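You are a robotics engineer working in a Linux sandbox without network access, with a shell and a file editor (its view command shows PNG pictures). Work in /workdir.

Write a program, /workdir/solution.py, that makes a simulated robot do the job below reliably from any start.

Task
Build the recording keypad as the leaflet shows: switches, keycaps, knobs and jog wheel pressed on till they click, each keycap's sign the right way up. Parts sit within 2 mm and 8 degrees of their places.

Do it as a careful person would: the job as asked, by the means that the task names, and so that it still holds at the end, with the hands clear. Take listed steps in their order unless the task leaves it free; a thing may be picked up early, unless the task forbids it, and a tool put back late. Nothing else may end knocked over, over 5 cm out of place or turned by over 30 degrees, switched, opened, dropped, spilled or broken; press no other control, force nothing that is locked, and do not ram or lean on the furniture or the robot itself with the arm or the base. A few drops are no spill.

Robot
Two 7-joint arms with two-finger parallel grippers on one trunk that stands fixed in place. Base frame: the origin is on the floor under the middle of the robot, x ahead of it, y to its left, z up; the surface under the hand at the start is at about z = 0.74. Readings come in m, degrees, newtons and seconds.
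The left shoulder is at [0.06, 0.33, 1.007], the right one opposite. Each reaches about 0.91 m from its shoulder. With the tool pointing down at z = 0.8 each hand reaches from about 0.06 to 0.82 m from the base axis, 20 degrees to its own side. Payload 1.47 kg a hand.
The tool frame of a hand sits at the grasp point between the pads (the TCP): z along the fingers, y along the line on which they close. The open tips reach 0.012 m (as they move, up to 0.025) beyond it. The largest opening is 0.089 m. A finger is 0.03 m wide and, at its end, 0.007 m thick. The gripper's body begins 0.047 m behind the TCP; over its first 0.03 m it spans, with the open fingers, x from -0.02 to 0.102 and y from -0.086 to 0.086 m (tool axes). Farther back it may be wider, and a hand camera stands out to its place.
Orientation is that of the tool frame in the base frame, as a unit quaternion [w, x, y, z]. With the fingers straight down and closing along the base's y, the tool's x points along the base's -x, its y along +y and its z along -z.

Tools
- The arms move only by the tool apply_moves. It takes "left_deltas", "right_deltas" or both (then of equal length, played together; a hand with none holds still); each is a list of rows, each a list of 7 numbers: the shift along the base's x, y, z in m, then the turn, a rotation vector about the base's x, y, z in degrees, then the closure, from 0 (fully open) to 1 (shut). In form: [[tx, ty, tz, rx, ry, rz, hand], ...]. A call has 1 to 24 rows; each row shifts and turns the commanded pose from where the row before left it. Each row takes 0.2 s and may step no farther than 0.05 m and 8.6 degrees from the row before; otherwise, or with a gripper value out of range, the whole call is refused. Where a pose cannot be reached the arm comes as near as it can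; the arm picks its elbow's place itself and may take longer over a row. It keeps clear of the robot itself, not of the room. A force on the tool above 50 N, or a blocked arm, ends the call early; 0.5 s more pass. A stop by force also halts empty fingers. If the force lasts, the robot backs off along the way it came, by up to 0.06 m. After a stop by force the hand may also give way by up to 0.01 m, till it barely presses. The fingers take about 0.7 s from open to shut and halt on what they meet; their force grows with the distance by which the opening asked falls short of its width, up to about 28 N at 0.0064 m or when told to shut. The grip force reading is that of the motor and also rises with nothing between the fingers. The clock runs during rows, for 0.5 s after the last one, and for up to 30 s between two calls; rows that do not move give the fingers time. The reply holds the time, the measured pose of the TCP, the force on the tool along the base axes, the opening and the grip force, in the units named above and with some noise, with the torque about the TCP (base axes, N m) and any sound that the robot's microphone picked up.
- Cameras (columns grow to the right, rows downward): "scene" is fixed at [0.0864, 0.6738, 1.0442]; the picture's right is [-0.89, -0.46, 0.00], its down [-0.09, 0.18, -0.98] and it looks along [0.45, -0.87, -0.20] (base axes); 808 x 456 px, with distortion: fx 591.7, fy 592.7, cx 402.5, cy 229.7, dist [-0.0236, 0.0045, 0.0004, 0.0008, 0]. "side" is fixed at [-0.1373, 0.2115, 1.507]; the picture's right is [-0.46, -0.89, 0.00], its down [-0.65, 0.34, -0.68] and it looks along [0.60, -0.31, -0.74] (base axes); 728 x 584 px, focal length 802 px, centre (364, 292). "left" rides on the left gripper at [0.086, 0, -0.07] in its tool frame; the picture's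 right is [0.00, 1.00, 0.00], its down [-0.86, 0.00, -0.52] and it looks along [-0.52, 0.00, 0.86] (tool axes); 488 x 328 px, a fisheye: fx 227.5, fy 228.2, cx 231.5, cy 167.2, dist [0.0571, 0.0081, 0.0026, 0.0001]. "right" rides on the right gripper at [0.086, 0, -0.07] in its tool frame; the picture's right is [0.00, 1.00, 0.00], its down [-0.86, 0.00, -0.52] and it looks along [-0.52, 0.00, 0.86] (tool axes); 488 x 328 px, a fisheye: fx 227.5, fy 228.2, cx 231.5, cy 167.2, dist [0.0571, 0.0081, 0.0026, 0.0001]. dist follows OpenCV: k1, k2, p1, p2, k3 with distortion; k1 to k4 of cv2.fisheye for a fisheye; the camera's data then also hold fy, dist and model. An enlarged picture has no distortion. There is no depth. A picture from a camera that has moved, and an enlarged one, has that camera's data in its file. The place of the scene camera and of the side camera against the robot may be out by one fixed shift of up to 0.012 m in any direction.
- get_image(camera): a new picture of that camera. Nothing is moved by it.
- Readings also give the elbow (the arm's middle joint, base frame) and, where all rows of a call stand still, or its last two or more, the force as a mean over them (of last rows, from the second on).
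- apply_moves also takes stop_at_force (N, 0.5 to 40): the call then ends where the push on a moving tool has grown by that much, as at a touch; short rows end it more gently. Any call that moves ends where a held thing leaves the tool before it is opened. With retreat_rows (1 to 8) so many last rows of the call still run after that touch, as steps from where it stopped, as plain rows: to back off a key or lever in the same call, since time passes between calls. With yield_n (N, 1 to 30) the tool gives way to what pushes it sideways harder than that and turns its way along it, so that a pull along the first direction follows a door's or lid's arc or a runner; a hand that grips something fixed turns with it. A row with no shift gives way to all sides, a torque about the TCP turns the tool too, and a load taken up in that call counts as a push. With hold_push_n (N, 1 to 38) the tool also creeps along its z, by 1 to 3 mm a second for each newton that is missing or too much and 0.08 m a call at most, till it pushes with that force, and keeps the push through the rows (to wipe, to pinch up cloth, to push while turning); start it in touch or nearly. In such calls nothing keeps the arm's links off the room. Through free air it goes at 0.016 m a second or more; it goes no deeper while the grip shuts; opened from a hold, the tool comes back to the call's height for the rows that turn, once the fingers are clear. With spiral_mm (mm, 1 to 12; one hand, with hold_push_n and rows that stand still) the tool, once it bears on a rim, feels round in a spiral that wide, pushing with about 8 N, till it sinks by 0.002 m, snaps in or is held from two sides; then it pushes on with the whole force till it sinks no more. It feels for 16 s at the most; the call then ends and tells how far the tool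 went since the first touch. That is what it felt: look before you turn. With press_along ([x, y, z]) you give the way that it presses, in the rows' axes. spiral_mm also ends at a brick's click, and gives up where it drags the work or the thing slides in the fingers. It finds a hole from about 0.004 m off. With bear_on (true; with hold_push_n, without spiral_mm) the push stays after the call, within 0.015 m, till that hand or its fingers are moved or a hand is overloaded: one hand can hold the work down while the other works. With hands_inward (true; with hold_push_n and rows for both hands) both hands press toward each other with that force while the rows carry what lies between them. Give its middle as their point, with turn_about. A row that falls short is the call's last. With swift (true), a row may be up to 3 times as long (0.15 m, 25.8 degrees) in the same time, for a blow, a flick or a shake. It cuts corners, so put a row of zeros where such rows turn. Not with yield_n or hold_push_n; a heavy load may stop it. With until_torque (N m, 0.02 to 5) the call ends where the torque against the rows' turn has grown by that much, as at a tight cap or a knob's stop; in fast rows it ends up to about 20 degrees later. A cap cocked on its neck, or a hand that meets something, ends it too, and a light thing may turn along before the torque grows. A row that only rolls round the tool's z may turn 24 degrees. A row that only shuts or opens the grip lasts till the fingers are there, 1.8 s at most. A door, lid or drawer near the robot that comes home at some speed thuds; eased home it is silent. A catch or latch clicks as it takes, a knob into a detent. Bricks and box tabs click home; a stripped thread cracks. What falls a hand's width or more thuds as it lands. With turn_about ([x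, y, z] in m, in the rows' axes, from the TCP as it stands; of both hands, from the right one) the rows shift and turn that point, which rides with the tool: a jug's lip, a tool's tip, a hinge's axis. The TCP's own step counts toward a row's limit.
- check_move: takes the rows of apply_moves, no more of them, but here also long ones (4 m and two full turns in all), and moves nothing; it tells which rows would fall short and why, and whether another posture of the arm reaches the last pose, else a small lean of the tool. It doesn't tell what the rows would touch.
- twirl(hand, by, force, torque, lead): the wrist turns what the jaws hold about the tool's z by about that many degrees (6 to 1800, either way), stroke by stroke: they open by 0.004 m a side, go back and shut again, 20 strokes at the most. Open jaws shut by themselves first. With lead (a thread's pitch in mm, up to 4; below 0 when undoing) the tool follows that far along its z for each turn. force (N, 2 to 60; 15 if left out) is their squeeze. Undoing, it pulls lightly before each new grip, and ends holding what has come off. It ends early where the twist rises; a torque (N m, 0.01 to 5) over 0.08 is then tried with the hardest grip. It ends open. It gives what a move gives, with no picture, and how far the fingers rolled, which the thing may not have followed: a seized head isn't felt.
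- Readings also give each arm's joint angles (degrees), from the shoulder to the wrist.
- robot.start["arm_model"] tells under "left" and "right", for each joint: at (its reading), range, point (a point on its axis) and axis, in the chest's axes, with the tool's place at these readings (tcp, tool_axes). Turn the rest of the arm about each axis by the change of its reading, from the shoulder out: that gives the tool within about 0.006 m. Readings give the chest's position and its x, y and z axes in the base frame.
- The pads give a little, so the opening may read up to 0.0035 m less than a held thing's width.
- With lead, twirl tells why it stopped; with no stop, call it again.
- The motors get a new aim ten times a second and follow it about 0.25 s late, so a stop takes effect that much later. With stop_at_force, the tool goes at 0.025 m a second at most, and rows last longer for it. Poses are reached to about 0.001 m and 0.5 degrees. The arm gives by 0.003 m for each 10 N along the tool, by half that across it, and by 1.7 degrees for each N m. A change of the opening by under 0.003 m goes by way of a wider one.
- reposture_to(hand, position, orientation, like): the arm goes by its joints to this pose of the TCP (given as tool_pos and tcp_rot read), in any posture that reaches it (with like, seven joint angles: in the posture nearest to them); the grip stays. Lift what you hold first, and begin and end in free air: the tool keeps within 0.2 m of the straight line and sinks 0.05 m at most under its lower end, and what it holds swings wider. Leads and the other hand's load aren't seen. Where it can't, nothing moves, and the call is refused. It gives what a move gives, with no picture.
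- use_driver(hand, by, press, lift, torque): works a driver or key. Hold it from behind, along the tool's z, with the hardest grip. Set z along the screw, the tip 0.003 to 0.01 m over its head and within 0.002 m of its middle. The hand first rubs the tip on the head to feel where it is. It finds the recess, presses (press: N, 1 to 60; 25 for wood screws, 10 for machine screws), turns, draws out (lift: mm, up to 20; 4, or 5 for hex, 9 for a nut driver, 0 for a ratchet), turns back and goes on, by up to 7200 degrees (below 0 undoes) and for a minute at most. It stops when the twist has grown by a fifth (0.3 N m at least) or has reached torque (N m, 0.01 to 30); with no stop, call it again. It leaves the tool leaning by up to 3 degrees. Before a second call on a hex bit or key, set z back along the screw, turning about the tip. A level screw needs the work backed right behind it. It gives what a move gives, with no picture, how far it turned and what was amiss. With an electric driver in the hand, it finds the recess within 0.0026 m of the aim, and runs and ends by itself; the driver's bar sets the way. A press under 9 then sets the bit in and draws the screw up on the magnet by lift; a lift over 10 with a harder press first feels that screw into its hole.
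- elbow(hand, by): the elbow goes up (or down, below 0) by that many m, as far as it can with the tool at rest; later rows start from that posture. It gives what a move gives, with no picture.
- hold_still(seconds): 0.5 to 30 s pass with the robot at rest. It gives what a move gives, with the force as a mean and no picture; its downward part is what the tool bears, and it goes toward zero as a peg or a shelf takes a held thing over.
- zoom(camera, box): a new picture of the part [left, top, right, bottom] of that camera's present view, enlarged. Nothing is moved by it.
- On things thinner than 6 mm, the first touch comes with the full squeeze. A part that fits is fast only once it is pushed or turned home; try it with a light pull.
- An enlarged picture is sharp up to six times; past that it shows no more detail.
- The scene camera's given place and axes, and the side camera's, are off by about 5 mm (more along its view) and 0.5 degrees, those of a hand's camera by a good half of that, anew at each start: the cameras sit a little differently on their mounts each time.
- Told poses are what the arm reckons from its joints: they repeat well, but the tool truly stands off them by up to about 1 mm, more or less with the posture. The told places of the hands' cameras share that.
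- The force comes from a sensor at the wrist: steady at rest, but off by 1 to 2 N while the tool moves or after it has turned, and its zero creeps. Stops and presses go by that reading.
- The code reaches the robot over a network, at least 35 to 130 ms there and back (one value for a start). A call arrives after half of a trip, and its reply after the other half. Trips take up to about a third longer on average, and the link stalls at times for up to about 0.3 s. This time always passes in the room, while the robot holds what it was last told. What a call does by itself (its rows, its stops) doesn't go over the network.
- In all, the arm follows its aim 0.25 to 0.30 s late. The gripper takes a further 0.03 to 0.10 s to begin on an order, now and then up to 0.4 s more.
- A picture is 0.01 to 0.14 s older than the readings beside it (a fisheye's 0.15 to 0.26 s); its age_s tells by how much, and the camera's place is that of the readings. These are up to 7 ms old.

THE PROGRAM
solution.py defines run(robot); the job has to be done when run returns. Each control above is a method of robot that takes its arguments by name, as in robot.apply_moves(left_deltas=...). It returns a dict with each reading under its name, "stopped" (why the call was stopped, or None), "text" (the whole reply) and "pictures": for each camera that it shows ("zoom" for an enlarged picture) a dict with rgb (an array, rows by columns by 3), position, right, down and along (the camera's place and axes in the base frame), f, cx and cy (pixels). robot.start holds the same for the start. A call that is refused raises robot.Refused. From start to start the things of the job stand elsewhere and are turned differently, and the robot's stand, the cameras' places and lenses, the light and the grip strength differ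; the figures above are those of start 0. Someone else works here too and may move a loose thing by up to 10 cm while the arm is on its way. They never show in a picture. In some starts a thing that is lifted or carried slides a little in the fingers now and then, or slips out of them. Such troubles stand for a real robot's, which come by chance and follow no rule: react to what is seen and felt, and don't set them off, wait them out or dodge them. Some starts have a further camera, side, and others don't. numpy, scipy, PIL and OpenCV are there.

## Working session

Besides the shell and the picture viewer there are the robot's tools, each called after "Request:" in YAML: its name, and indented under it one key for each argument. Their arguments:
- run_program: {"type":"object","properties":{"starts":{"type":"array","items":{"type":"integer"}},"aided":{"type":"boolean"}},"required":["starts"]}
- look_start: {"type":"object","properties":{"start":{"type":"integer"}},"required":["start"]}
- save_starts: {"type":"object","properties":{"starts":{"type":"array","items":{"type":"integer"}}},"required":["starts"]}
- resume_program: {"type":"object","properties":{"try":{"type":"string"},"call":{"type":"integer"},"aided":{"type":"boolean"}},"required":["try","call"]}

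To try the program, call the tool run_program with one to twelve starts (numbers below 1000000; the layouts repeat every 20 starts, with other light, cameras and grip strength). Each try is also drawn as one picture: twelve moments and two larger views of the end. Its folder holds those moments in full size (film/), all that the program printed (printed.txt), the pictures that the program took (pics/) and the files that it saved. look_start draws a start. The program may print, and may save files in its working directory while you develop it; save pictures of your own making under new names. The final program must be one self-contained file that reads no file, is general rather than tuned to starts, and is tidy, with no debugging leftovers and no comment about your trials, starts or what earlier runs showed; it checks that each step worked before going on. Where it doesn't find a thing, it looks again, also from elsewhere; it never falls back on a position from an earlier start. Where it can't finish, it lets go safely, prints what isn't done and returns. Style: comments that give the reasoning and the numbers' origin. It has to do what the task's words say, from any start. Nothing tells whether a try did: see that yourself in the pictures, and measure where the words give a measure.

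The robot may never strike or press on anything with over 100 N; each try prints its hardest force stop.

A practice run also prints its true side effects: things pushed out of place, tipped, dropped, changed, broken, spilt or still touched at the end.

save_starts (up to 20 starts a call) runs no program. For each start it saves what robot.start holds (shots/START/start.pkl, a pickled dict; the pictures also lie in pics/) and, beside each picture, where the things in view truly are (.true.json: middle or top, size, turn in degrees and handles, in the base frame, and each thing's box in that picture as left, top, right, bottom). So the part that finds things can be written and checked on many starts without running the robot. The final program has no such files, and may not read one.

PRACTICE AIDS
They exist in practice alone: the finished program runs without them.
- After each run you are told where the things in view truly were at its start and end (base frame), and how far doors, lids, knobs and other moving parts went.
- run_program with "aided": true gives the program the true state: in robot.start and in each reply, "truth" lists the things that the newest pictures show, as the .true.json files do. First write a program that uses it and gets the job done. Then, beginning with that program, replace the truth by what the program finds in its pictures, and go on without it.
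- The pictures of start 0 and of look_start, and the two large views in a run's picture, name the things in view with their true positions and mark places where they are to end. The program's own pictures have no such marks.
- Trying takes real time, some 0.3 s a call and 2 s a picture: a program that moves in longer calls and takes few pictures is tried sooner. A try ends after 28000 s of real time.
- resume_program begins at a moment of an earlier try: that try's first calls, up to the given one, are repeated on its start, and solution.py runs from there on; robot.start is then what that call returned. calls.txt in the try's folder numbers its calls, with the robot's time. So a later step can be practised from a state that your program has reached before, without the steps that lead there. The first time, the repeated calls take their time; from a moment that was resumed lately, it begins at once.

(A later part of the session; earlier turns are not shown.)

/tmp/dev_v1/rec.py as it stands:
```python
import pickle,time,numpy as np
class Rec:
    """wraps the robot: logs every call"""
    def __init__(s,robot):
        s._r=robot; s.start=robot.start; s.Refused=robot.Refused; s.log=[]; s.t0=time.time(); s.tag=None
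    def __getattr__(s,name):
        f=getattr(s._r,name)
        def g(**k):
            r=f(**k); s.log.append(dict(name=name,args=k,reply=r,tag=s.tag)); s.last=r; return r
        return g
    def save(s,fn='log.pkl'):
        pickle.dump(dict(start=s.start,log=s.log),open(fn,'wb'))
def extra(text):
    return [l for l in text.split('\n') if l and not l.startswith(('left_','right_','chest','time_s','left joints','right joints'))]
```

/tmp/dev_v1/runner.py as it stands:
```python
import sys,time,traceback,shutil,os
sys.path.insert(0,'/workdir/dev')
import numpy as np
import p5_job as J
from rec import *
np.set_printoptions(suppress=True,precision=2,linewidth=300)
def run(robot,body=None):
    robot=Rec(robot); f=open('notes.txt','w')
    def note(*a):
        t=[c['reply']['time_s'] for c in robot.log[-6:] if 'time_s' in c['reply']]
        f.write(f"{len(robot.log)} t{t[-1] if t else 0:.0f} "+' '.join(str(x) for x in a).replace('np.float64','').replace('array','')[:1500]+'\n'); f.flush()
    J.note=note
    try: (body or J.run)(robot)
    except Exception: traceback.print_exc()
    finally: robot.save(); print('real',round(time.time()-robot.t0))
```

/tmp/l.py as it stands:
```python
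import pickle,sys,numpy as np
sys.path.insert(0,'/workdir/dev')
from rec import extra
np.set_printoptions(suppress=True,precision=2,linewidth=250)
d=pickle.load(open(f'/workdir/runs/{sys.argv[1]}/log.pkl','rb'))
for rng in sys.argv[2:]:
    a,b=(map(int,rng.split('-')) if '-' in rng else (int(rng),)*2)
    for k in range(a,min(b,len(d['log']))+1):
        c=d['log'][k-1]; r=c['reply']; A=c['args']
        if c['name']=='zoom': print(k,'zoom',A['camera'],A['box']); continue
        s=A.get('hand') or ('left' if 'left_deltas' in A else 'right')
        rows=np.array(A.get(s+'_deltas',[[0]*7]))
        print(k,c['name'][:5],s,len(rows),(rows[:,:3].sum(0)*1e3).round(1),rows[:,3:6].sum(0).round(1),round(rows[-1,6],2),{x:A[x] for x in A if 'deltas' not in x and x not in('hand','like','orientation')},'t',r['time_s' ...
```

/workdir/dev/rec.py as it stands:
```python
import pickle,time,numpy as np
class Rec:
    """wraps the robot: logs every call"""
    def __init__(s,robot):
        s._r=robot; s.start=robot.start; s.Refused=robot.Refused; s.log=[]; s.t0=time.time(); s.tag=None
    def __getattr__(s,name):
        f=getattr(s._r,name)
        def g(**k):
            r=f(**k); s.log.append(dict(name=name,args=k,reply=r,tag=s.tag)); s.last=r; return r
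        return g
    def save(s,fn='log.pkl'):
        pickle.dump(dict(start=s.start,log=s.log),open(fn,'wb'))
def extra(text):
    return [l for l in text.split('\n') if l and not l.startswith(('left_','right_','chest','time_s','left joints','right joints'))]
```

View /workdir/view/v.png

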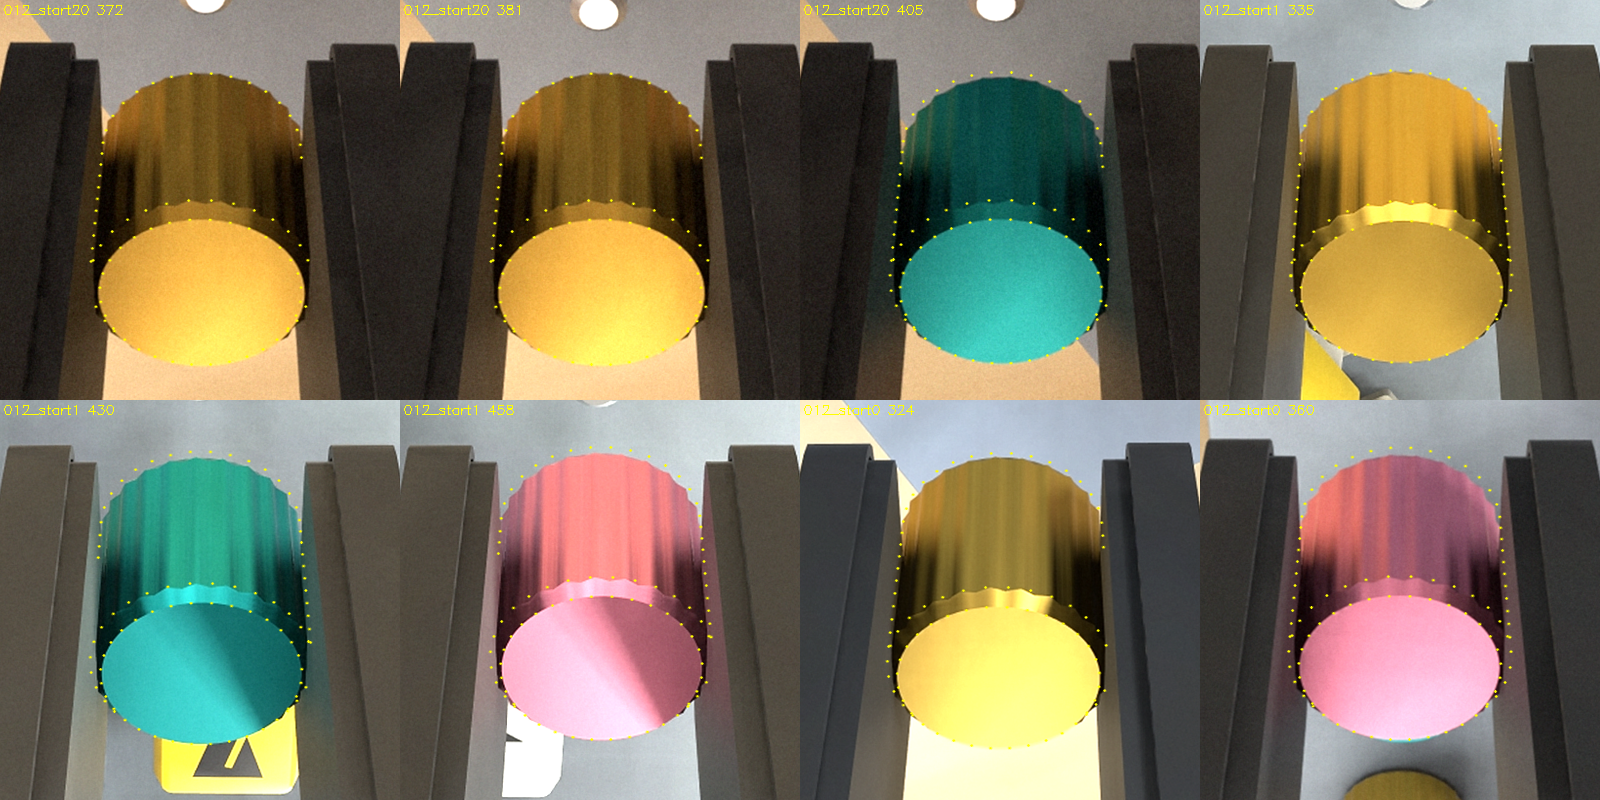

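```bash
cd /workdir; python3 - <<'E'
import re,glob
for d in sorted(glob.glob('/workdir/runs/012_*')):
    out=[];kind=''
    for l in open(d+'/notes.txt'):
        w=l.split(); f=[float(x) for x in re.findall(r'-?\d+\.\d*',l)]
        if w[2]=='inspect': kind=w[3][:3]
        if w[2]=='plan': kind=w[3][0].upper()+kind
        if w[2]=='hold': h=f
        if w[2]=='press' and w[3]!='more': out.append(f'{kind}{w[3][0]}({h[1]:.1f},{h[3]:.1f}|{f[2]:.1f},{f[3]:.1f},{f[4]:.1f})')
    print(d[-7:],' '.join(out))
E
timeout 100 python3 /tmp/l.py 012_start20 366-371 | cut -c1-190
```

```text
_start0 RswiT(-0.2,0.0|0.2,-0.0,0.9) RswiT(0.1,0.0|0.0,-0.2,0.6) RswiT(0.0,0.1|0.1,-0.1,0.4) RswiT(-0.1,0.1|-0.0,-0.0,0.3) RswiT(-0.4,0.1|-0.2,0.4,-0.2) RswiT(-0.2,0.0|0.1,-0.6,0.1) RswiT(-0.4,-0.0|0.2,0.0,0.2) LswiT(0.1,0.0|0.1,-0.0,-0.2) RoraT(0.0,0.1|0.1,0.1,-0.5) RpurT(-0.3,0.1|-0.1,-0.3,-0.2) RyelT(-0.4,-0.0|0.2,-0.2,-0.3) RwhiT(-0.3,-0.0|-0.2,-0.2,-0.2) RbluT(0.4,0.3|-0.1,-0.2,-0.5) RblaT(-0.2,0.3|0.0,-0.0,-0.0) RgreT(0.0,0.0|-0.1,0.1,0.0) RredF(-0.0,0.1|0.3,-0.0,-0.8) RgolT(0.0,0.3|0.0,0.1,0.3) RteaT(-0.4,0.2|0.1,-0.1,-0.2) LpinF(-0.3,0.1|0.2,-0.1,9.3) LpinT(-0.6,-0.1|0.4,0.1,0.4) RjogT(-1.0,-0.4|-0.1,0.1,0.6)
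_start1 RswiT(0.4,0.1|0.5,0.6,0.8) LswiT(0.5,0.1|0.1,-0.1,0.2) LswiT(0.9,0.3|0.7,-0.1,1.3) LswiT(0.2,0.0|0.1,-0.1,0.4) LswiT(0.4,-0.1|0.1,-0.1,-0.3) LswiT(0.0,0.0|0.1,-0.1,0.4) LswiT(-0.1,-0.1|-0.1,-0.1,0.1) LswiT(0.2,-0.0|0.1,-0.0,0.1) RoraT(-0.1,0.2|-0.0,-0.2,-0.4) RpurT(-0.1,0.1|0.3,-0.1,-0.2) LyelT(0.1,-0.1|0.2,-0.2,-0.3) LwhiT(-0.1,-0.0|-0.1,-0.1,-0.3) RbluT(-0.1,0.0|-0.1,-0.1,-0.2) RblaT(0.1,0.4|0.1,0.1,0.3) RgreT(1.9,0.5|1.7,-0.1,2.6) RredT(-0.0,0.2|-0.0,0.1,0.1) LgolF(-0.2,0.2|0.5,-0.6,8.6) LgolT(-0.4,0.1|0.0,0.1,-0.0) LteaF(-0.0,0.2|0.1,-0.5,9.3) LteaT(-0.5,0.1|0.1,0.5,-0.3) LpinT(0.2,0.1|-0.2,0.2,0.4) RjogT(0.1,-0.3|0.1,-0.2,0.6)
start20 RswiT(-0.0,0.1|0.3,-0.3,0.3) RswiT(0.0,-0.1|-0.2,-0.1,0.1) LswiT(0.3,0.2|-0.4,-0.1,0.5) LswiT(0.3,0.1|-0.1,0.3,2.1) LswiT(0.1,-0.0|-0.5,-0.1,-0.2) LswiT(0.4,0.0|-0.4,-0.1,-0.0) LswiT(0.2,0.1|-0.2,0.2,0.2) LswiT(0.1,0.0|-0.3,-0.0,0.3) RoraT(-0.4,-0.0|-0.0,0.4,-0.6) RpurT(0.1,-0.0|-0.1,-0.0,-0.6) RyelT(0.1,-0.0|0.0,0.2,-0.3) RwhiT(-0.2,-0.3|-0.3,-0.5,-0.4) RbluT(-0.1,-0.1|0.1,-0.0,-0.5) RblaT(-0.0,0.1|-0.3,0.0,-0.6) RgreT(-0.2,-0.1|0.2,0.2,-0.4) RredT(0.6,-0.0|-0.1,-0.2,-0.1) RgolF(-2.0,-0.5|1.1,-0.3,8.3) RgolF(0.1,-0.2|1.6,-1.1,7.4) RgolT(0.1,-0.1|1.6,-1.2,-2.0) RteaT(-1.0,-0.1|-0.0,-0.2,-0.3) LpinF(-0.1,0.2|-0.3,-0.2,9.7) LpinT(-0.2,0.1|0.0,0.1,0.0) RjogT(-0.1,-0.4|-0.2,-0.0,0.5)
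_start3 LswiT(-0.1,-0.0|-0.2,-0.2,0.2) LswiT(-0.0,-0.1|0.0,0.4,0.2) LswiT(-0.2,0.0|-0.0,-0.0,0.2) LswiT(-0.3,-0.1|-0.2,0.2,-0.1) LswiT(-0.1,0.0|-0.1,0.1,0.1) LswiT(-0.2,-0.0|-0.5,-0.3,0.1) LswiT(-0.0,0.1|0.1,-0.2,0.1) LswiT(-0.0,-0.0|-0.4,-0.2,0.1) RoraT(-0.9,-0.3|0.2,-0.9,-1.4) RpurT(-0.6,-0.3|-0.1,-0.0,-0.5) RyelT(0.1,-0.1|-0.2,0.2,-0.7) RwhiT(0.2,-0.2|-0.1,-0.4,-0.5) RbluT(-0.1,-0.0|-0.1,-0.1,-0.1) RblaT(-0.5,-0.1|0.1,-0.5,-0.6) RgreT(-0.1,-0.2|-0.1,0.0,-0.2) RredT(-0.4,-0.2|-0.1,-0.2,-0.2) LgolT(-0.4,0.0|-0.1,0.0,-0.1) LteaT(0.1,0.1|-0.2,0.1,0.2) LpinT(-0.4,0.0|-0.1,0.2,0.1) RjogT(0.1,-0.4|-0.2,-0.1,1.1)
_start4 LswiT(-0.0,-0.1|-0.3,-0.4,-0.8) LswiF(0.1,-0.1|-0.1,-0.3,-0.3) LswiT(0.1,-0.1|-0.5,0.0,-0.8) LswiT(0.3,-0.1|-0.7,-0.4,-1.1) LswiT(0.2,-0.1|-0.4,-0.2,-0.4) LswiT(0.2,-0.1|0.3,-0.0,-0.1) LswiT(0.1,-0.2|-0.5,-0.2,-0.3) LswiT(0.1,-0.1|0.3,0.2,-0.3) LoraT(-0.7,0.2|0.1,0.2,-0.2) LpurT(0.3,0.1|0.0,0.1,-0.4) LyelT(0.9,0.3|-0.1,-0.1,-0.4) LwhiT(0.3,0.2|0.3,0.1,-0.5) LbluT(0.0,0.1|-0.2,-0.2,-0.1) LblaT(0.5,0.2|0.2,-0.0,-0.1) LgreT(-0.1,0.0|0.0,0.2,0.4) LredT(-0.1,-0.2|0.1,-0.3,-0.2) LgolT(-0.1,0.1|0.3,-0.2,-0.2) LteaT(0.7,0.3|0.5,-0.4,0.1) LpinT(-0.3,0.1|0.1,-0.1,-0.0) LjogT(-0.3,0.0|-0.2,0.3,0.8)
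_start5 RswiT(-0.2,-0.2|0.2,-0.2,0.3) RswiT(0.4,0.1|0.1,-0.1,0.4) RswiT(-0.2,0.0|0.1,0.0,0.3) RswiT(-0.4,-0.0|0.1,-0.0,0.2) LswiT(-0.1,0.1|0.4,-0.1,0.4) LswiT(-0.2,-0.1|0.0,0.1,0.2) LswiT(-0.0,0.1|-0.4,0.2,0.1) LswiT(-0.2,-0.0|0.3,-0.3,2.8) RoraT(0.2,-0.1|0.0,0.6,-0.4) RpurT(-0.4,-0.1|0.4,0.1,-0.5) RyelT(-0.1,0.0|0.1,-0.1,-0.3) RwhiT(1.0,0.3|-0.1,1.3,1.7) RbluT(-0.1,0.1|-0.0,-0.0,-0.2) LblaT(-0.2,0.1|0.2,-0.2,0.2) LgreT(-0.2,-0.0|-0.3,-0.4,0.1) LredT(-0.3,0.0|-0.0,-0.1,0.1) LgolT(0.1,0.2|-0.1,-0.3,0.4) LteaT(-0.1,0.2|0.3,0.2,0.3) LpinT(0.1,0.2|-0.1,-0.0,-0.2) RjogT(-0.0,-0.3|0.2,-0.1,0.8)
366 apply right 7 [198.8  51.    8.2] [  0.2   0.2 -31.7] 0.72 {} t 503.1 pos [517.   64.4 830.5] F [-0.5, 0.2, -0.8] gap 24.8 J [ -2  52  60  90 -48  66 -82] []
367 zoom right [191, 118, 272, 199]
368 apply right 3 [ 0.2  1.5 -8.6] [0. 0. 0.] 0.72 {} t 504.5 pos [517.4  66.  821.5] F [-0.1, 0.3, -0.5] gap 24.8 J [ -2  53  59  90 -48  66 -82] []
369 apply right 11 [ -0.2  -0.1 -51.6] [0. 0. 0.] 0.72 {'stop_at_force': 4} t 507.5 pos [517.3  65.4 769. ] F [0.0, 0.0, -0.4] gap 24.8 J [  0  57  55  91 -52  61 -80] []
370 apply right 1 [0. 0. 0.] [0. 0. 0.] 1.0 {} t 508.7 pos [517.1  65.4 770. ] F [0.1, 0.1, -0.2] gap 17.6 J [  0  57  55  91 -52  61 -80] []
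371 apply right 11 [-122.4 -144.    57.1] [0.  0.1 1.8] 1.0 {} t 511.5 pos [394.6 -78.3 826.5] F [0.1, 0.0, -0.3] gap 17.6 J [-45  33  84 135 -44  50 -83] []
```

```bash
cd /workdir; ls; ls dev; wc -l dev/*.py; cat solution.py; cat dev/runner.py
```

```text
dev
pics
runs
shots
solution.py
start0
view
__pycache__
ba.py
ba0.pkl
ba1.pkl
ba_t.py
core.py
dbg.py
med.pkl
mont.py
ov.py
p1_geometry.py
p2_parts.py
p3_arm.py
p4_table.py
p5_plan.py
p6_job.py
rec.py
replay.py
runner.py
summ.py
top_black.pkl
top_blue.pkl
top_green.pkl
top_orange.pkl
top_purple.pkl
top_red.pkl
top_white.pkl
top_yellow.pkl
xl.py
   90 dev/ba.py
   67 dev/ba_t.py
   64 dev/core.py
   42 dev/dbg.py
   14 dev/mont.py
    8 dev/ov.py
  263 dev/p1_geometry.py
  243 dev/p2_parts.py
  207 dev/p3_arm.py
  222 dev/p4_table.py
  166 dev/p5_plan.py
  335 dev/p6_job.py
   14 dev/rec.py
   12 dev/replay.py
   15 dev/runner.py
   14 dev/summ.py
   68 dev/xl.py
 1844 total
import sys
sys.path.insert(0,'/workdir/dev')
from runner import run
import sys,time,traceback,shutil,os
sys.path.insert(0,'/workdir/dev')
import numpy as np
import p6_job as J
from rec import *
np.set_printoptions(suppress=True,precision=2,linewidth=300)
def run(robot,body=None):
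    robot=Rec(robot); f=open('notes.txt','w')
    def note(*a):
        t=[c['reply']['time_s'] for c in robot.log[-6:] if 'time_s' in c['reply']]
        f.write(f"{len(robot.log)} t{t[-1] if t else 0:.0f} "+' '.join(str(x) for x in a).replace('np.float64','').replace('array','')[:1500]+'\n'); f.flush()
    J.note=note
    try: (body or J.run)(robot)
    except Exception: traceback.print_exc()
    finally: robot.save(); print('real',round(time.time()-robot.t0))
```

```bash
cd /workdir; cat dev/p1_geometry.py dev/p2_parts.py
```

```text
import itertools

import cv2
import numpy as np
from scipy import ndimage
from scipy.optimize import least_squares
from scipy.spatial import ConvexHull
from scipy.spatial.transform import Rotation

# ---------------------------------------------------------------------------
# Geometry. Lengths are mm, angles degrees, poses 4 x 4 matrices.
# ---------------------------------------------------------------------------

UP = np.array([0.0, 0.0, 1.0])


def turn(*rotation_vector):
    return Rotation.from_rotvec(np.ravel(rotation_vector), degrees=True).as_matrix()


def rotation_vector(matrix):
    return Rotation.from_matrix(matrix).as_rotvec(degrees=True)


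def wrap(angle, period=360.0):
    return (angle + period / 2) % period - period / 2


def heading(vector):
    return np.degrees(np.arctan2(vector[1], vector[0]))


def unit(vectors):
    return vectors / (np.linalg.norm(vectors, axis=-1, keepdims=True) + 1e-12)


def pose(position=(0, 0, 0), rotation=np.eye(3)):
    result = np.eye(4)
    result[:3, :3], result[:3, 3] = rotation, position
    return result


def level_pose(x, y, z, yaw=0.0):
    return pose((x, y, z), turn(0, 0, yaw))


def inverse(frame):
    return pose(-frame[:3, :3].T @ frame[:3, 3], frame[:3, :3].T)


def apply(frame, points):
    return np.asarray(points, float) @ frame[:3, :3].T + frame[:3, 3]


def raised(frame, height):
    return pose((0, 0, height)) @ frame


def grid(*axes):
    return np.array(list(itertools.product(*axes)), float)


def rectangle(length, width, z):
    return np.array([[x * length / 2, y * width / 2, z]
                     for x, y in ((1, 1), (-1, 1), (-1, -1), (1, -1))])


def square(width, z):
    return rectangle(width, width, z)


def circle(diameter, z, corners=32, at=(0, 0)):
    angle = np.arange(corners) * 2 * np.pi / corners
    return np.c_[at[0] + diameter / 2 * np.cos(angle), at[1] + diameter / 2 * np.sin(angle),
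                 np.full(corners, z)]


def points_along(start, end, step):
    count = max(1, round(np.linalg.norm(end - start) / step))
    return start + (np.arange(count)[:, None] + 0.5) / count * (end - start)


class Shape:
    """A thing as a camera sees it: points on its edges, and convex blocks that hide edges.

    Each row of edges holds a point, the edge's direction and the normals of the
    two faces that meet there. A smooth edge shows only where it is the outline.
    """

    def __init__(self, edges=np.zeros((0, 4, 3)), smooth=(), blocks=()):
        self.edges, self.smooth, self.blocks = edges, np.array(smooth, bool), list(blocks)

    def __add__(self, other):
        return Shape(np.r_[self.edges, other.edges], np.r_[self.smooth, other.smooth],
                     self.blocks + other.blocks)

    def at(self, frame):
        edges = self.edges @ frame[:3, :3].T
        edges[:, 0] += frame[:3, 3]
        blocks = [(planes @ inverse(frame), apply(frame, corners), colour)
                  for planes, corners, colour in self.blocks]
        return Shape(edges, self.smooth, blocks)

    @property
    def corners(self):
        return np.concatenate([corners for _, corners, _ in self.blocks])

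    def hides(self, points, eye):
        """Whether a block lies on the line from each point to the eye."""
        ray = unit(eye - points)
        start = points + 0.3 * ray          # a point on a block's own surface is not hidden
        hidden = np.zeros(len(points), bool)
        for planes, _, _ in self.blocks:
            slope = ray @ planes[:, :3].T + 1e-9
            crossing = -(start @ planes[:, :3].T + planes[:, 3] + 0.02) / slope
            enters = np.where(slope < 0, crossing, 0).max(1).clip(0)
            hidden |= enters < np.where(slope > 0, crossing, np.inf).min(1)
        return hidden

    def visible_edges(self, eye, cover=None):
        """Points and directions of the edges that show from eye, past the shape cover."""
        facing = np.einsum('nkj,nj->nk', self.edges[:, 2:], eye - self.edges[:, 0]) > 0
        edges = self.edges[np.where(self.smooth, facing[:, 0] != facing[:, 1], facing.any(1))]
        for shape in (self, cover or Shape()):
            edges = edges[~shape.hides(edges[:, 0], eye)]
        return edges[:, 0], edges[:, 1]


def block(colour, *rings, step=1.5):
    """The convex solid round the given rings of corners."""
    corners = np.concatenate(rings)
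    hull = ConvexHull(corners)
    edges, smooth = [], []
    for face, others in enumerate(hull.neighbors):
        for other in others[others > face]:
            normals = hull.equations[[face, other], :3]
            if normals[0] @ normals[1] < 0.9999:
                start, end = corners[np.intersect1d(*hull.simplices[[face, other]])]
                for point in points_along(start, end, step):
                    edges.append([point, unit(end - start), *normals])
                    smooth.append(normals[0] @ normals[1] > np.cos(np.radians(35)))
    planes = np.unique(hull.equations.round(5), axis=0)
    return Shape(np.array(edges), smooth, [(planes, corners, colour)])


def outline(ring, step=1.5):
    """A closed line drawn on a surface that faces up."""
    edges = [[point, unit(end - start), UP, UP] for start, end in zip(ring, np.roll(ring, 1, 0))
             for point in points_along(start, end, step)]
    return Shape(np.array(edges), [False] * len(edges))


# ---------------------------------------------------------------------------
# Pictures, and fitting shapes to them
# ---------------------------------------------------------------------------

class View:
    """An enlarged, and so undistorted, picture of a hand's camera."""

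    def __init__(self, picture, tool, arm):
        self.rgb, self.tool, self.arm = picture['rgb'], tool, arm
        self.focal = picture['f']
        self.centre = np.array([picture['cx'], picture['cy']])
        self.size = np.array(self.rgb.shape[1::-1])
        self.soft = cv2.GaussianBlur(self.rgb.astype(np.float32), (0, 0), 0.8)
        # Most of a picture is plain, so its median slope is the camera's grain.
        self.grain = np.median(np.linalg.norm(np.diff(self.soft[::4], axis=1), axis=2))

    @property
    def camera(self):
        return self.tool @ self.arm.mount

    @property
    def eye(self):
        return self.camera[:3, 3]

    def project(self, points, camera=None):
        local = apply(inverse(self.camera if camera is None else camera), points)
        return self.centre + self.focal * local[..., :2] / local[..., 2:].clip(1)

    def on_level(self, pixels, z):
        """Where the rays through the pixels meet the height z."""
        flat = (np.asarray(pixels, float) - self.centre) / self.focal
        rays = np.concatenate([flat, np.ones_like(flat[..., :1])], -1) @ self.camera[:3, :3].T
        return self.eye + rays * (z - self.eye[2]) / rays[..., 2:].clip(None, -1e-3)

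    def holds(self, pixels, margin=0):
        return ((pixels >= margin) & (pixels <= self.size - 1 - margin)).all(-1)

    def pixels_per_mm(self, point):
        return self.focal / apply(inverse(self.camera), point)[2]

    def sample(self, pixels, image=None):
        """Interpolated values of image (the picture if left out) at a 2-D array of pixels."""
        return cv2.remap(self.soft if image is None else image, pixels.astype(np.float32), None,
                         cv2.INTER_LINEAR, borderMode=cv2.BORDER_REPLICATE)

    def edge_pixels(self, points, directions):
        """Where edge points show, and the unit vectors across the edges there."""
        pixels = self.project(points)
        along = unit(self.project(points + 0.1 * directions) - pixels)
        return pixels, along[:, ::-1] * [-1, 1]

    def nearest_edges(self, pixels, across, reach):
        """Offset along across to the likeliest edge within reach pixels, and its weight."""
        steps = np.arange(-np.ceil(reach) - 1, np.ceil(reach) + 1.1, 0.5)
        line = pixels[:, None] + steps[:, None] * across[:, None]
        aside = across[:, None, ::-1] * [-1, 1]
        left, middle, right = (self.sample(line + k * aside) for k in (-1.5, 0, 1.5))
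        profile = (left + middle + right) / 3
        slope = np.linalg.norm(profile[:, 2:] - profile[:, :-2], axis=2)
        before, here, after = slope[:, :-2], slope[:, 1:-1], slope[:, 2:]
        # An edge counts as far as it stands out from the grain and runs the expected way.
        askew = np.linalg.norm(right - left, axis=2)[:, 2:-2]
        contrast = here ** 2 / (here ** 2 + (2.5 * self.grain + 0.5) ** 2 + 0.5 * askew ** 2)
        merit = here ** 0.3 * contrast * (here >= before) * (here > after) / (1 + (steps[2:-2] / reach) ** 2)
        best = np.arange(len(pixels)), merit.argmax(1)
        peak = (before - after) / (2 * (before - 2 * here + after) - 1e-6)
        return steps[2:-2][best[1]] + 0.5 * peak[best].clip(-1, 1), contrast[best] * (merit[best] > 0)

    def match(self, shape, reach, cover=None):
        """Pair the shape's visible edge points with edges of the picture, up to reach pixels off."""
        points, directions = shape.visible_edges(self.eye, cover)
        pixels, across = self.edge_pixels(points, directions)
        seen = self.holds(pixels, 3)
        if seen.sum() < 8:
            return np.zeros((0, 3)), np.zeros((0, 2)), np.zeros((0, 2)), np.zeros(0)
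        offset, weight = self.nearest_edges(pixels[seen], across[seen], reach)
        return points[seen], pixels[seen] + offset[:, None] * across[seen], across[seen], weight

    def agreement(self, shape, cover=None, within=0.3):
        """The share, from 0 to 1, of the shape's edges that lie within so many mm of a real edge."""
        slack = max(0.8, within * self.pixels_per_mm(shape.edges[:, 0].mean(0)))
        points, found, across, weight = self.match(shape, 1.5 * slack, cover)
        miss = ((self.project(points) - found) * across).sum(1)
        return float(np.mean(weight * np.exp(-0.5 * (miss / slack) ** 2))) if len(miss) else 0.0

    def fit(self, shape, frame, spread, reach=1.5, cover=None, axes=np.eye(3)):
        """Move the shape from frame till its edges lie on the picture's.

        spread says how far frame may be off, as three shifts and three turns in
        the given axes; 0 holds a freedom fixed. Edges are sought reach mm far.
        """
        def moved(change):
            change = change * spread
            return pose(frame[:3, 3] + axes @ change[:3], turn(axes @ change[3:]) @ frame[:3, :3])

        change, scale = np.zeros(6), self.pixels_per_mm(frame[:3, 3])
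        for pixel_reach in np.geomspace(max(reach * scale, 2), max(0.25 * scale, 1.5), 4):
            points, found, across, weight = self.match(shape.at(moved(change)), pixel_reach, cover)
            local = apply(inverse(moved(change)), points)

            def misses(change):
                return ((self.project(apply(moved(change), local)) - found) * across).sum(1)

            slopes = np.transpose([misses(change + 1e-3 * e) - misses(change) for e in np.eye(6)]) * 1e3
            for _ in range(5):
                miss = misses(change)
                # Neighbouring points share their errors, so each counts as good to 0.3 mm only.
                trust = weight ** 2 / (1 + (3 * miss / pixel_reach) ** 2) ** 2 / (0.3 * scale) ** 2
                normal = slopes.T @ (trust[:, None] * slopes) + np.eye(6)
                change = change - np.linalg.solve(normal, slopes.T @ (trust * miss) + change)
        return moved(change)
from p1_geometry import *  # DEV

# ---------------------------------------------------------------------------
# The kit. Sizes were measured in close pictures and agree with the jaws'
# readings. A part's frame is at the middle of its foot; the case's is at the
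# middle of its top plate, with x toward the wheel and y toward the knobs.
# ---------------------------------------------------------------------------

TABLE = 740.0
PLATE = TABLE + 22.0
TRAY_POCKET, TRAY_TOP = TABLE + 5.0, TABLE + 13.3


def rounded(length, width, radius, z):
    return np.concatenate([circle(2 * radius, z, 12, corner[:2])
                           for corner in rectangle(length - 2 * radius, width - 2 * radius, z)])


BAR = rectangle(9.6, 2.0, 0)[:, :2] - [0, 4.2]
# Outlines of the signs, the right way up as on the leaflet.
SIGNS = {
    'orange': [[(-1.0, 5.5), (-5.8, 2.1), (-1.0, -1.3), (-1.0, 1.2), (2.1, 1.2), (3.3, 0.1), (3.3, -1.7),
                (2.1, -2.9), (-2.4, -2.9), (-2.4, -4.7), (2.9, -4.7), (5.2, -2.6), (5.2, 1.0), (2.9, 3.0),
                (-1.0, 3.0)]],
    'purple': [[(4.9, 2.2), (-2.1, 5.1), (-3.6, 5.1), (-3.6, -5.4), (-2.1, -5.4), (-2.1, -0.6)]],
    'yellow': [[(-1.2, 5.1), (-4.2, -4.6), (4.2, -4.6), (2.1, 2.2), (0.5, -3.0), (-0.5, -2.7), (1.3, 3.2),
                (1.7, 3.2), (1.2, 5.1)]],
    'white': [[(0.9, 5.1), (-0.6, 5.1), (-0.6, -1.3), (-1.8, -1.1), (-3.2, -1.6), (-4.2, -3.0), (-3.3, -4.5),
               (-1.6, -5.0), (0.1, -4.4), (0.9, -3.2), (0.9, 2.1), (4.8, 2.1)]],
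    'blue': [[(-5.4, 0), (0, -3.8), (0, 3.8)], [(-0.3, 0), (4.7, -3.8), (4.7, 3.8)]],
    'black': [square(6.7, 0)[:, :2] + [0, 1.8], BAR],
    'green': [[(4.6, 0), (-3.2, 4.5), (-3.2, -4.5)]],
    'red': [circle(7.3, 0, 16, (0, 1.9))[:, :2], BAR],
}


class Kind:
    """One sort of part.

    width is what the jaws read on it, hold the height above its foot for the
    finger tips, seat the height of its foot over the plate when it is home,
    stroke how far above that it meets the hole's rim, the stem or the shaft,
    period the turn after which it looks the same (0: round), and tilts those
    at which it can rest on a level surface.
    """

    def __init__(self, name, colour, body, width, hold, seat, stroke, period, tilts, sign=()):
        self.name, self.colour, self.body, self.sign = name, colour, body, sign
        self.width, self.hold, self.seat, self.stroke = width, hold, seat, stroke
        self.period, self.tilts = period, tilts
        self.height = body.corners[:, 2].max()
        self.middle = UP * self.height / 2
        self.shape = sum((outline(np.c_[line, np.full(len(line), self.height)]) for line in sign), body)

    def resting(self, middle, floor, yaw, tilt):
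        """Its frame when it rests on the height floor, with its middle over the given point."""
        frame = pose((*middle[:2], 0), turn(0, 0, yaw) @ turn(0, tilt, 0)) @ pose(-self.middle)
        return raised(frame, floor - apply(frame, self.body.corners)[:, 2].min())


def keycap(colour):
    body = block(colour, rounded(17.9, 17.9, 1.5, 0), rounded(17.9, 17.9, 1.5, 7.6), rounded(15.7, 15.7, 1.5, 11))
    body += outline(square(6.2, 0)).at(pose(rotation=turn(180, 0, 0)))         # the socket's mouth
    return Kind(colour + ' keycap', colour, body, 17.7, 3.2, 7.7, 3.0, 360, (0, 90, 180), SIGNS[colour])


def knob(name, colour, diameter, height):
    body = block(colour, circle(diameter, 0), circle(diameter, height - 1.2), circle(diameter - 1.8, height))
    body += outline(circle(8.4, 0, 16)).at(pose(rotation=turn(180, 0, 0)))     # the bore's mouth
    return Kind(name, colour, body, diameter - 0.3, 5.0, 0.2, 11.9, 0, (0, 90, 180))


SWITCH = Kind(
    'switch', 'white',
    block('black', circle(4, 0, 12), circle(4, 2.8, 12))
    + block('black', square(10.7, 2.8), square(13.7, 4.3), square(13.7, 8.3))
    + block('white', square(15.6, 8.3), square(15.6, 9.4))
    + block('white', square(14.1, 9.4), square(13.8, 15))
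    + block('red', square(6.9, 14.9), square(6.9, 15.02))
    + block('red', rectangle(4, 1.3, 15), rectangle(4, 1.3, 19))
    + block('red', rectangle(1.3, 4, 15), rectangle(1.3, 4, 19)),
    14.1, 10.9, -8.3, 8.3, 90, (0, 99, 79, 41, 141, 180))

CASE_BODY = block('grey', rounded(195.6, 139.6, 5, TABLE - PLATE), rounded(195.6, 139.6, 5, 0), step=4)
HOLE = outline(square(14.14, 0), 2)
SHAFT = block('grey', circle(6, 0, 16), circle(6, 11, 16), circle(4, 12.1, 16))


class Slot:
    """A place on the case: what goes there, what shows while it is empty, and what must be in first."""

    def __init__(self, kind, x, y, bare=Shape(), under=None):
        self.kind, self.bare, self.under = kind, bare.at(pose((x, y, 0))), under
        self.frame = pose((x, y, kind.seat))
        self.filled = False


def leaflet_slots():
    """The slots in the order of the leaflet's steps, filled as its picture from above shows."""
    holes = [(x, y) for y in (-1, -46) for x in (-72, -47, -22, 3)]
    switches = [Slot(SWITCH, x, y, HOLE) for x, y in holes]
    keycaps = [Slot(keycap(colour), x, y, under=switch) for colour, (x, y), switch in zip(SIGNS, holes, switches)]
    knobs = [Slot(knob(colour + ' knob', colour, 18, 17.3), x, 47, SHAFT)
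             for colour, x in (('gold', -68), ('teal', -26), ('pink', 16))]
    return switches + keycaps + knobs + [Slot(knob('jog wheel', 'white', 44, 15.7), 60, -22, SHAFT)]


# ---------------------------------------------------------------------------
# Telling the parts in a picture
# ---------------------------------------------------------------------------

# Colours as (log red/green, log blue/green), counted from white. Each camera is
# balanced on the table's wood, the one colour that is always in view.
TINTS = {'wood': (0.13, -0.27), 'grey': (-0.08, 0.12), 'white': (0.03, -0.03), 'black': (0.02, -0.03),
         'red': (0.93, -0.1), 'orange': (0.53, -0.73), 'gold': (0.21, -0.77), 'yellow': (0.13, -0.99),
         'green': (-0.5, -0.46), 'teal': (-1.2, 0.0), 'blue': (-0.32, 0.46), 'purple': (0.33, 0.56),
         'pink': (0.51, 0.14)}


def wood_colour(views):
    pixels = np.concatenate([view.soft[::4, ::4].reshape(-1, 3) for view in views])
    red, green, blue = pixels.T
    return np.median(pixels[(red > 1.25 * blue) & (green > blue) & (green > 60)], axis=0)


def likeness(view, pixels, colour):
    """How well, from 0 to 1, the view shows the named colour at a 2-D array of pixels."""
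    def above(values, limit, softness):
        return 0.5 + 0.5 * np.tanh((values - limit) / softness)

    logs = np.log((view.sample(pixels) + 8) / (view.arm.wood + 8))     # 8 keeps dark grain in bounds
    light = logs[..., 1]
    tint = logs[..., ::2] - logs[..., 1:2] + TINTS['wood']
    wanted = np.array(TINTS[colour])
    strength = np.linalg.norm(wanted)
    if strength < 0.2:
        neutral = np.exp(-0.5 * ((tint - wanted) ** 2).sum(-1) / 0.13 ** 2)
        if colour == 'black':
            return np.sqrt(neutral) * above(-light, 0.35, 0.25)
        return neutral * above(light, -0.45 if colour == 'white' else -0.9, 0.25)
    along, across = tint @ wanted / strength, tint @ (wanted[::-1] * [-1, 1]) / strength
    if colour == 'wood':        # sheen pales the wood and shade deepens it
        return above(-abs(across), -0.1, 0.02) * above(-abs(along - 0.34), -0.2, 0.02) * above(light, -1.0, 0.1)
    return np.exp(-0.5 * (np.arctan2(across, along) / 0.25) ** 2) * above(along, 0.62 * strength, 0.1)


def colour_match(view, shape, cover):
    """How well the picture shows each block's colour inside that block's outline."""
    labels = np.zeros(view.rgb.shape[:2], np.uint8)
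    blocks = sorted(shape.blocks, key=lambda b: -np.linalg.norm(b[1].mean(0) - view.eye)) + cover.blocks
    for number, (_, corners, _) in enumerate(blocks, 1):
        cv2.fillConvexPoly(labels, cv2.convexHull(view.project(corners).round().astype(np.int32)), number)
    logs, weights = [0.0], [1e-6]
    for colour in {colour for _, _, colour in shape.blocks}:
        numbers = [number for number, b in enumerate(blocks[:len(shape.blocks)], 1) if b[2] == colour]
        pixels = np.argwhere(np.isin(labels, numbers))[:, ::-1]
        if len(pixels):         # a geometric mean, so that each colour has to be there
            logs.append(np.log(likeness(view, pixels[None, ::1 + len(pixels) // 2000], colour).mean() + 0.01))
            weights.append(np.sqrt(len(pixels)))
    return np.exp(np.average(logs, weights=weights))


def sign_match(view, kind, frame):
    """Correlation of a keycap's top, taken to be at frame, with its sign."""
    drawn = np.zeros((130, 130), np.uint8)                  # 13 mm square, 10 pixels a mm
    for line in kind.sign:
        cv2.fillPoly(drawn, [np.round(np.array(line)[:, ::-1] * 10 + 64.5).astype(np.int32)], 255)
    steps = (np.arange(130) - 64.5) / 10
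    seen = view.sample(view.project(apply(frame, grid(steps, steps, [kind.height])))[None]).sum(-1)
    drawn = cv2.GaussianBlur(drawn, (0, 0), 3)
    dark_sign = kind.colour in ('orange', 'yellow', 'white')
    return np.corrcoef(drawn.ravel(), seen.ravel() * (-1 if dark_sign else 1))[0, 1]


def tilt_of(frame):
    return np.degrees(np.arccos(np.clip(frame[2, 2], -1, 1)))


def merit(view, kind, frame, cover):
    """How sure it is, from 0 to 1, that a part of this kind is at frame: edges, colour and sign."""
    shape = kind.shape if tilt_of(frame) < 45 else kind.body
    score = view.agreement(shape.at(frame), cover) * min(1.0, 2 * colour_match(view, shape.at(frame), cover))
    if kind.sign:               # without the sign to go by, there is less to be sure of
        score *= np.clip(sign_match(view, kind, frame), 0, 1) ** 2 if shape is kind.shape else 0.7
    return score


def slide_into_place(view, shape, frames, radius, grain, cover):
    """Shift each frame, level and by up to radius mm, to where the shape's edges fit best.

    The picture is shrunk to about grain mm a pixel and split by edge direction,
    so that all shifts are scored at once. Returns (score, frame), best first.
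    """
    middle = apply(frames[0], shape.corners.mean(0))
    scale = view.pixels_per_mm(middle)
    shrink = min(1.0, 1 / (grain * scale))
    extent = (radius + 1.3 * np.linalg.norm(shape.corners - shape.corners.mean(0), axis=1).max()) * scale
    low = (view.project(middle) - extent).clip(0, view.size - 40).astype(int)
    high = (view.project(middle) + extent).clip(low + 40, view.size).astype(int)
    small = cv2.resize(view.soft[low[1]:high[1], low[0]:high[0]], None, fx=shrink, fy=shrink,
                       interpolation=cv2.INTER_AREA)
    by_row, by_column = np.gradient(small, axis=(0, 1))
    slopes = np.array([np.linalg.norm(np.cos(a) * by_column + np.sin(a) * by_row, axis=2)
                       for a in np.arange(12) * np.pi / 12])
    slopes = (slopes - np.roll(slopes, 6, axis=0)).clip(0)
    # Edges stand out from their surroundings; the saturation keeps strong ones from ruling.
    slopes = slopes / (slopes + 4 + 0.5 * ndimage.uniform_filter(slopes, (1, 5, 5)))
    reach = int(np.ceil(radius * scale * shrink))
    slopes = np.pad(slopes, ((0, 0), (reach, reach), (reach, reach)))
    windows = np.lib.stride_tricks.sliding_window_view(slopes, (2 * reach + 1,) * 2, axis=(1, 2))
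    results = []
    for frame in frames:
        pixels, across = view.edge_pixels(*shape.at(frame).visible_edges(view.eye, cover))
        pixels = np.round((pixels - low + 0.5) * shrink - 0.5).astype(int)
        seen = ((pixels >= 0) & (pixels < small.shape[1::-1])).all(1)
        if seen.sum() >= 12:
            column, row = pixels[seen].T
            direction = np.round(np.arctan2(*across[seen].T[::-1]) * 12 / np.pi).astype(int) % 12
            scores = windows[direction, row, column].mean(0)
            best = np.array(np.unravel_index(scores.argmax(), scores.shape))[::-1]
            there = view.on_level(view.project(middle) + (best - reach) / shrink, middle[2])
            results.append((scores.max(), pose(there - middle) @ frame))
    return sorted(results, key=lambda result: -result[0])


SURE, LIKELY = 0.45, 0.28       # real parts score 0.45 to 0.9, other things under 0.4


def locate(view, kind, point, tilts, floors, radius, cover=Shape()):
    """The best (merit, frame) for a part of this kind resting on one of the floors, around point."""
    best = 0.0, None
    for tilt, floor in itertools.product(tilts, floors):
        period = 360 if tilt % 180 else kind.period if tilt == 0 else min(kind.period, 90)
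        shape = kind.shape if tilt == 0 else kind.body
        middle = view.on_level(view.project(point), floor + kind.height / 2)
        frames = [kind.resting(middle, floor, yaw, tilt) for yaw in range(0, max(period, 1), 8 if tilt else 6)]
        spread = np.array([1.5, 1.5, 0.3, 0, 0, 5 if period else 0])
        for _, frame in slide_into_place(view, shape, frames, radius, 0.5, cover)[:3]:
            frame = view.fit(shape, frame, spread, 1.0, cover)
            best = max(best, (merit(view, kind, frame, cover), frame), key=lambda result: result[0])
        if best[0] > 0.6 and kind.period:       # a knob looks much the same upside down
            break
    return best
```

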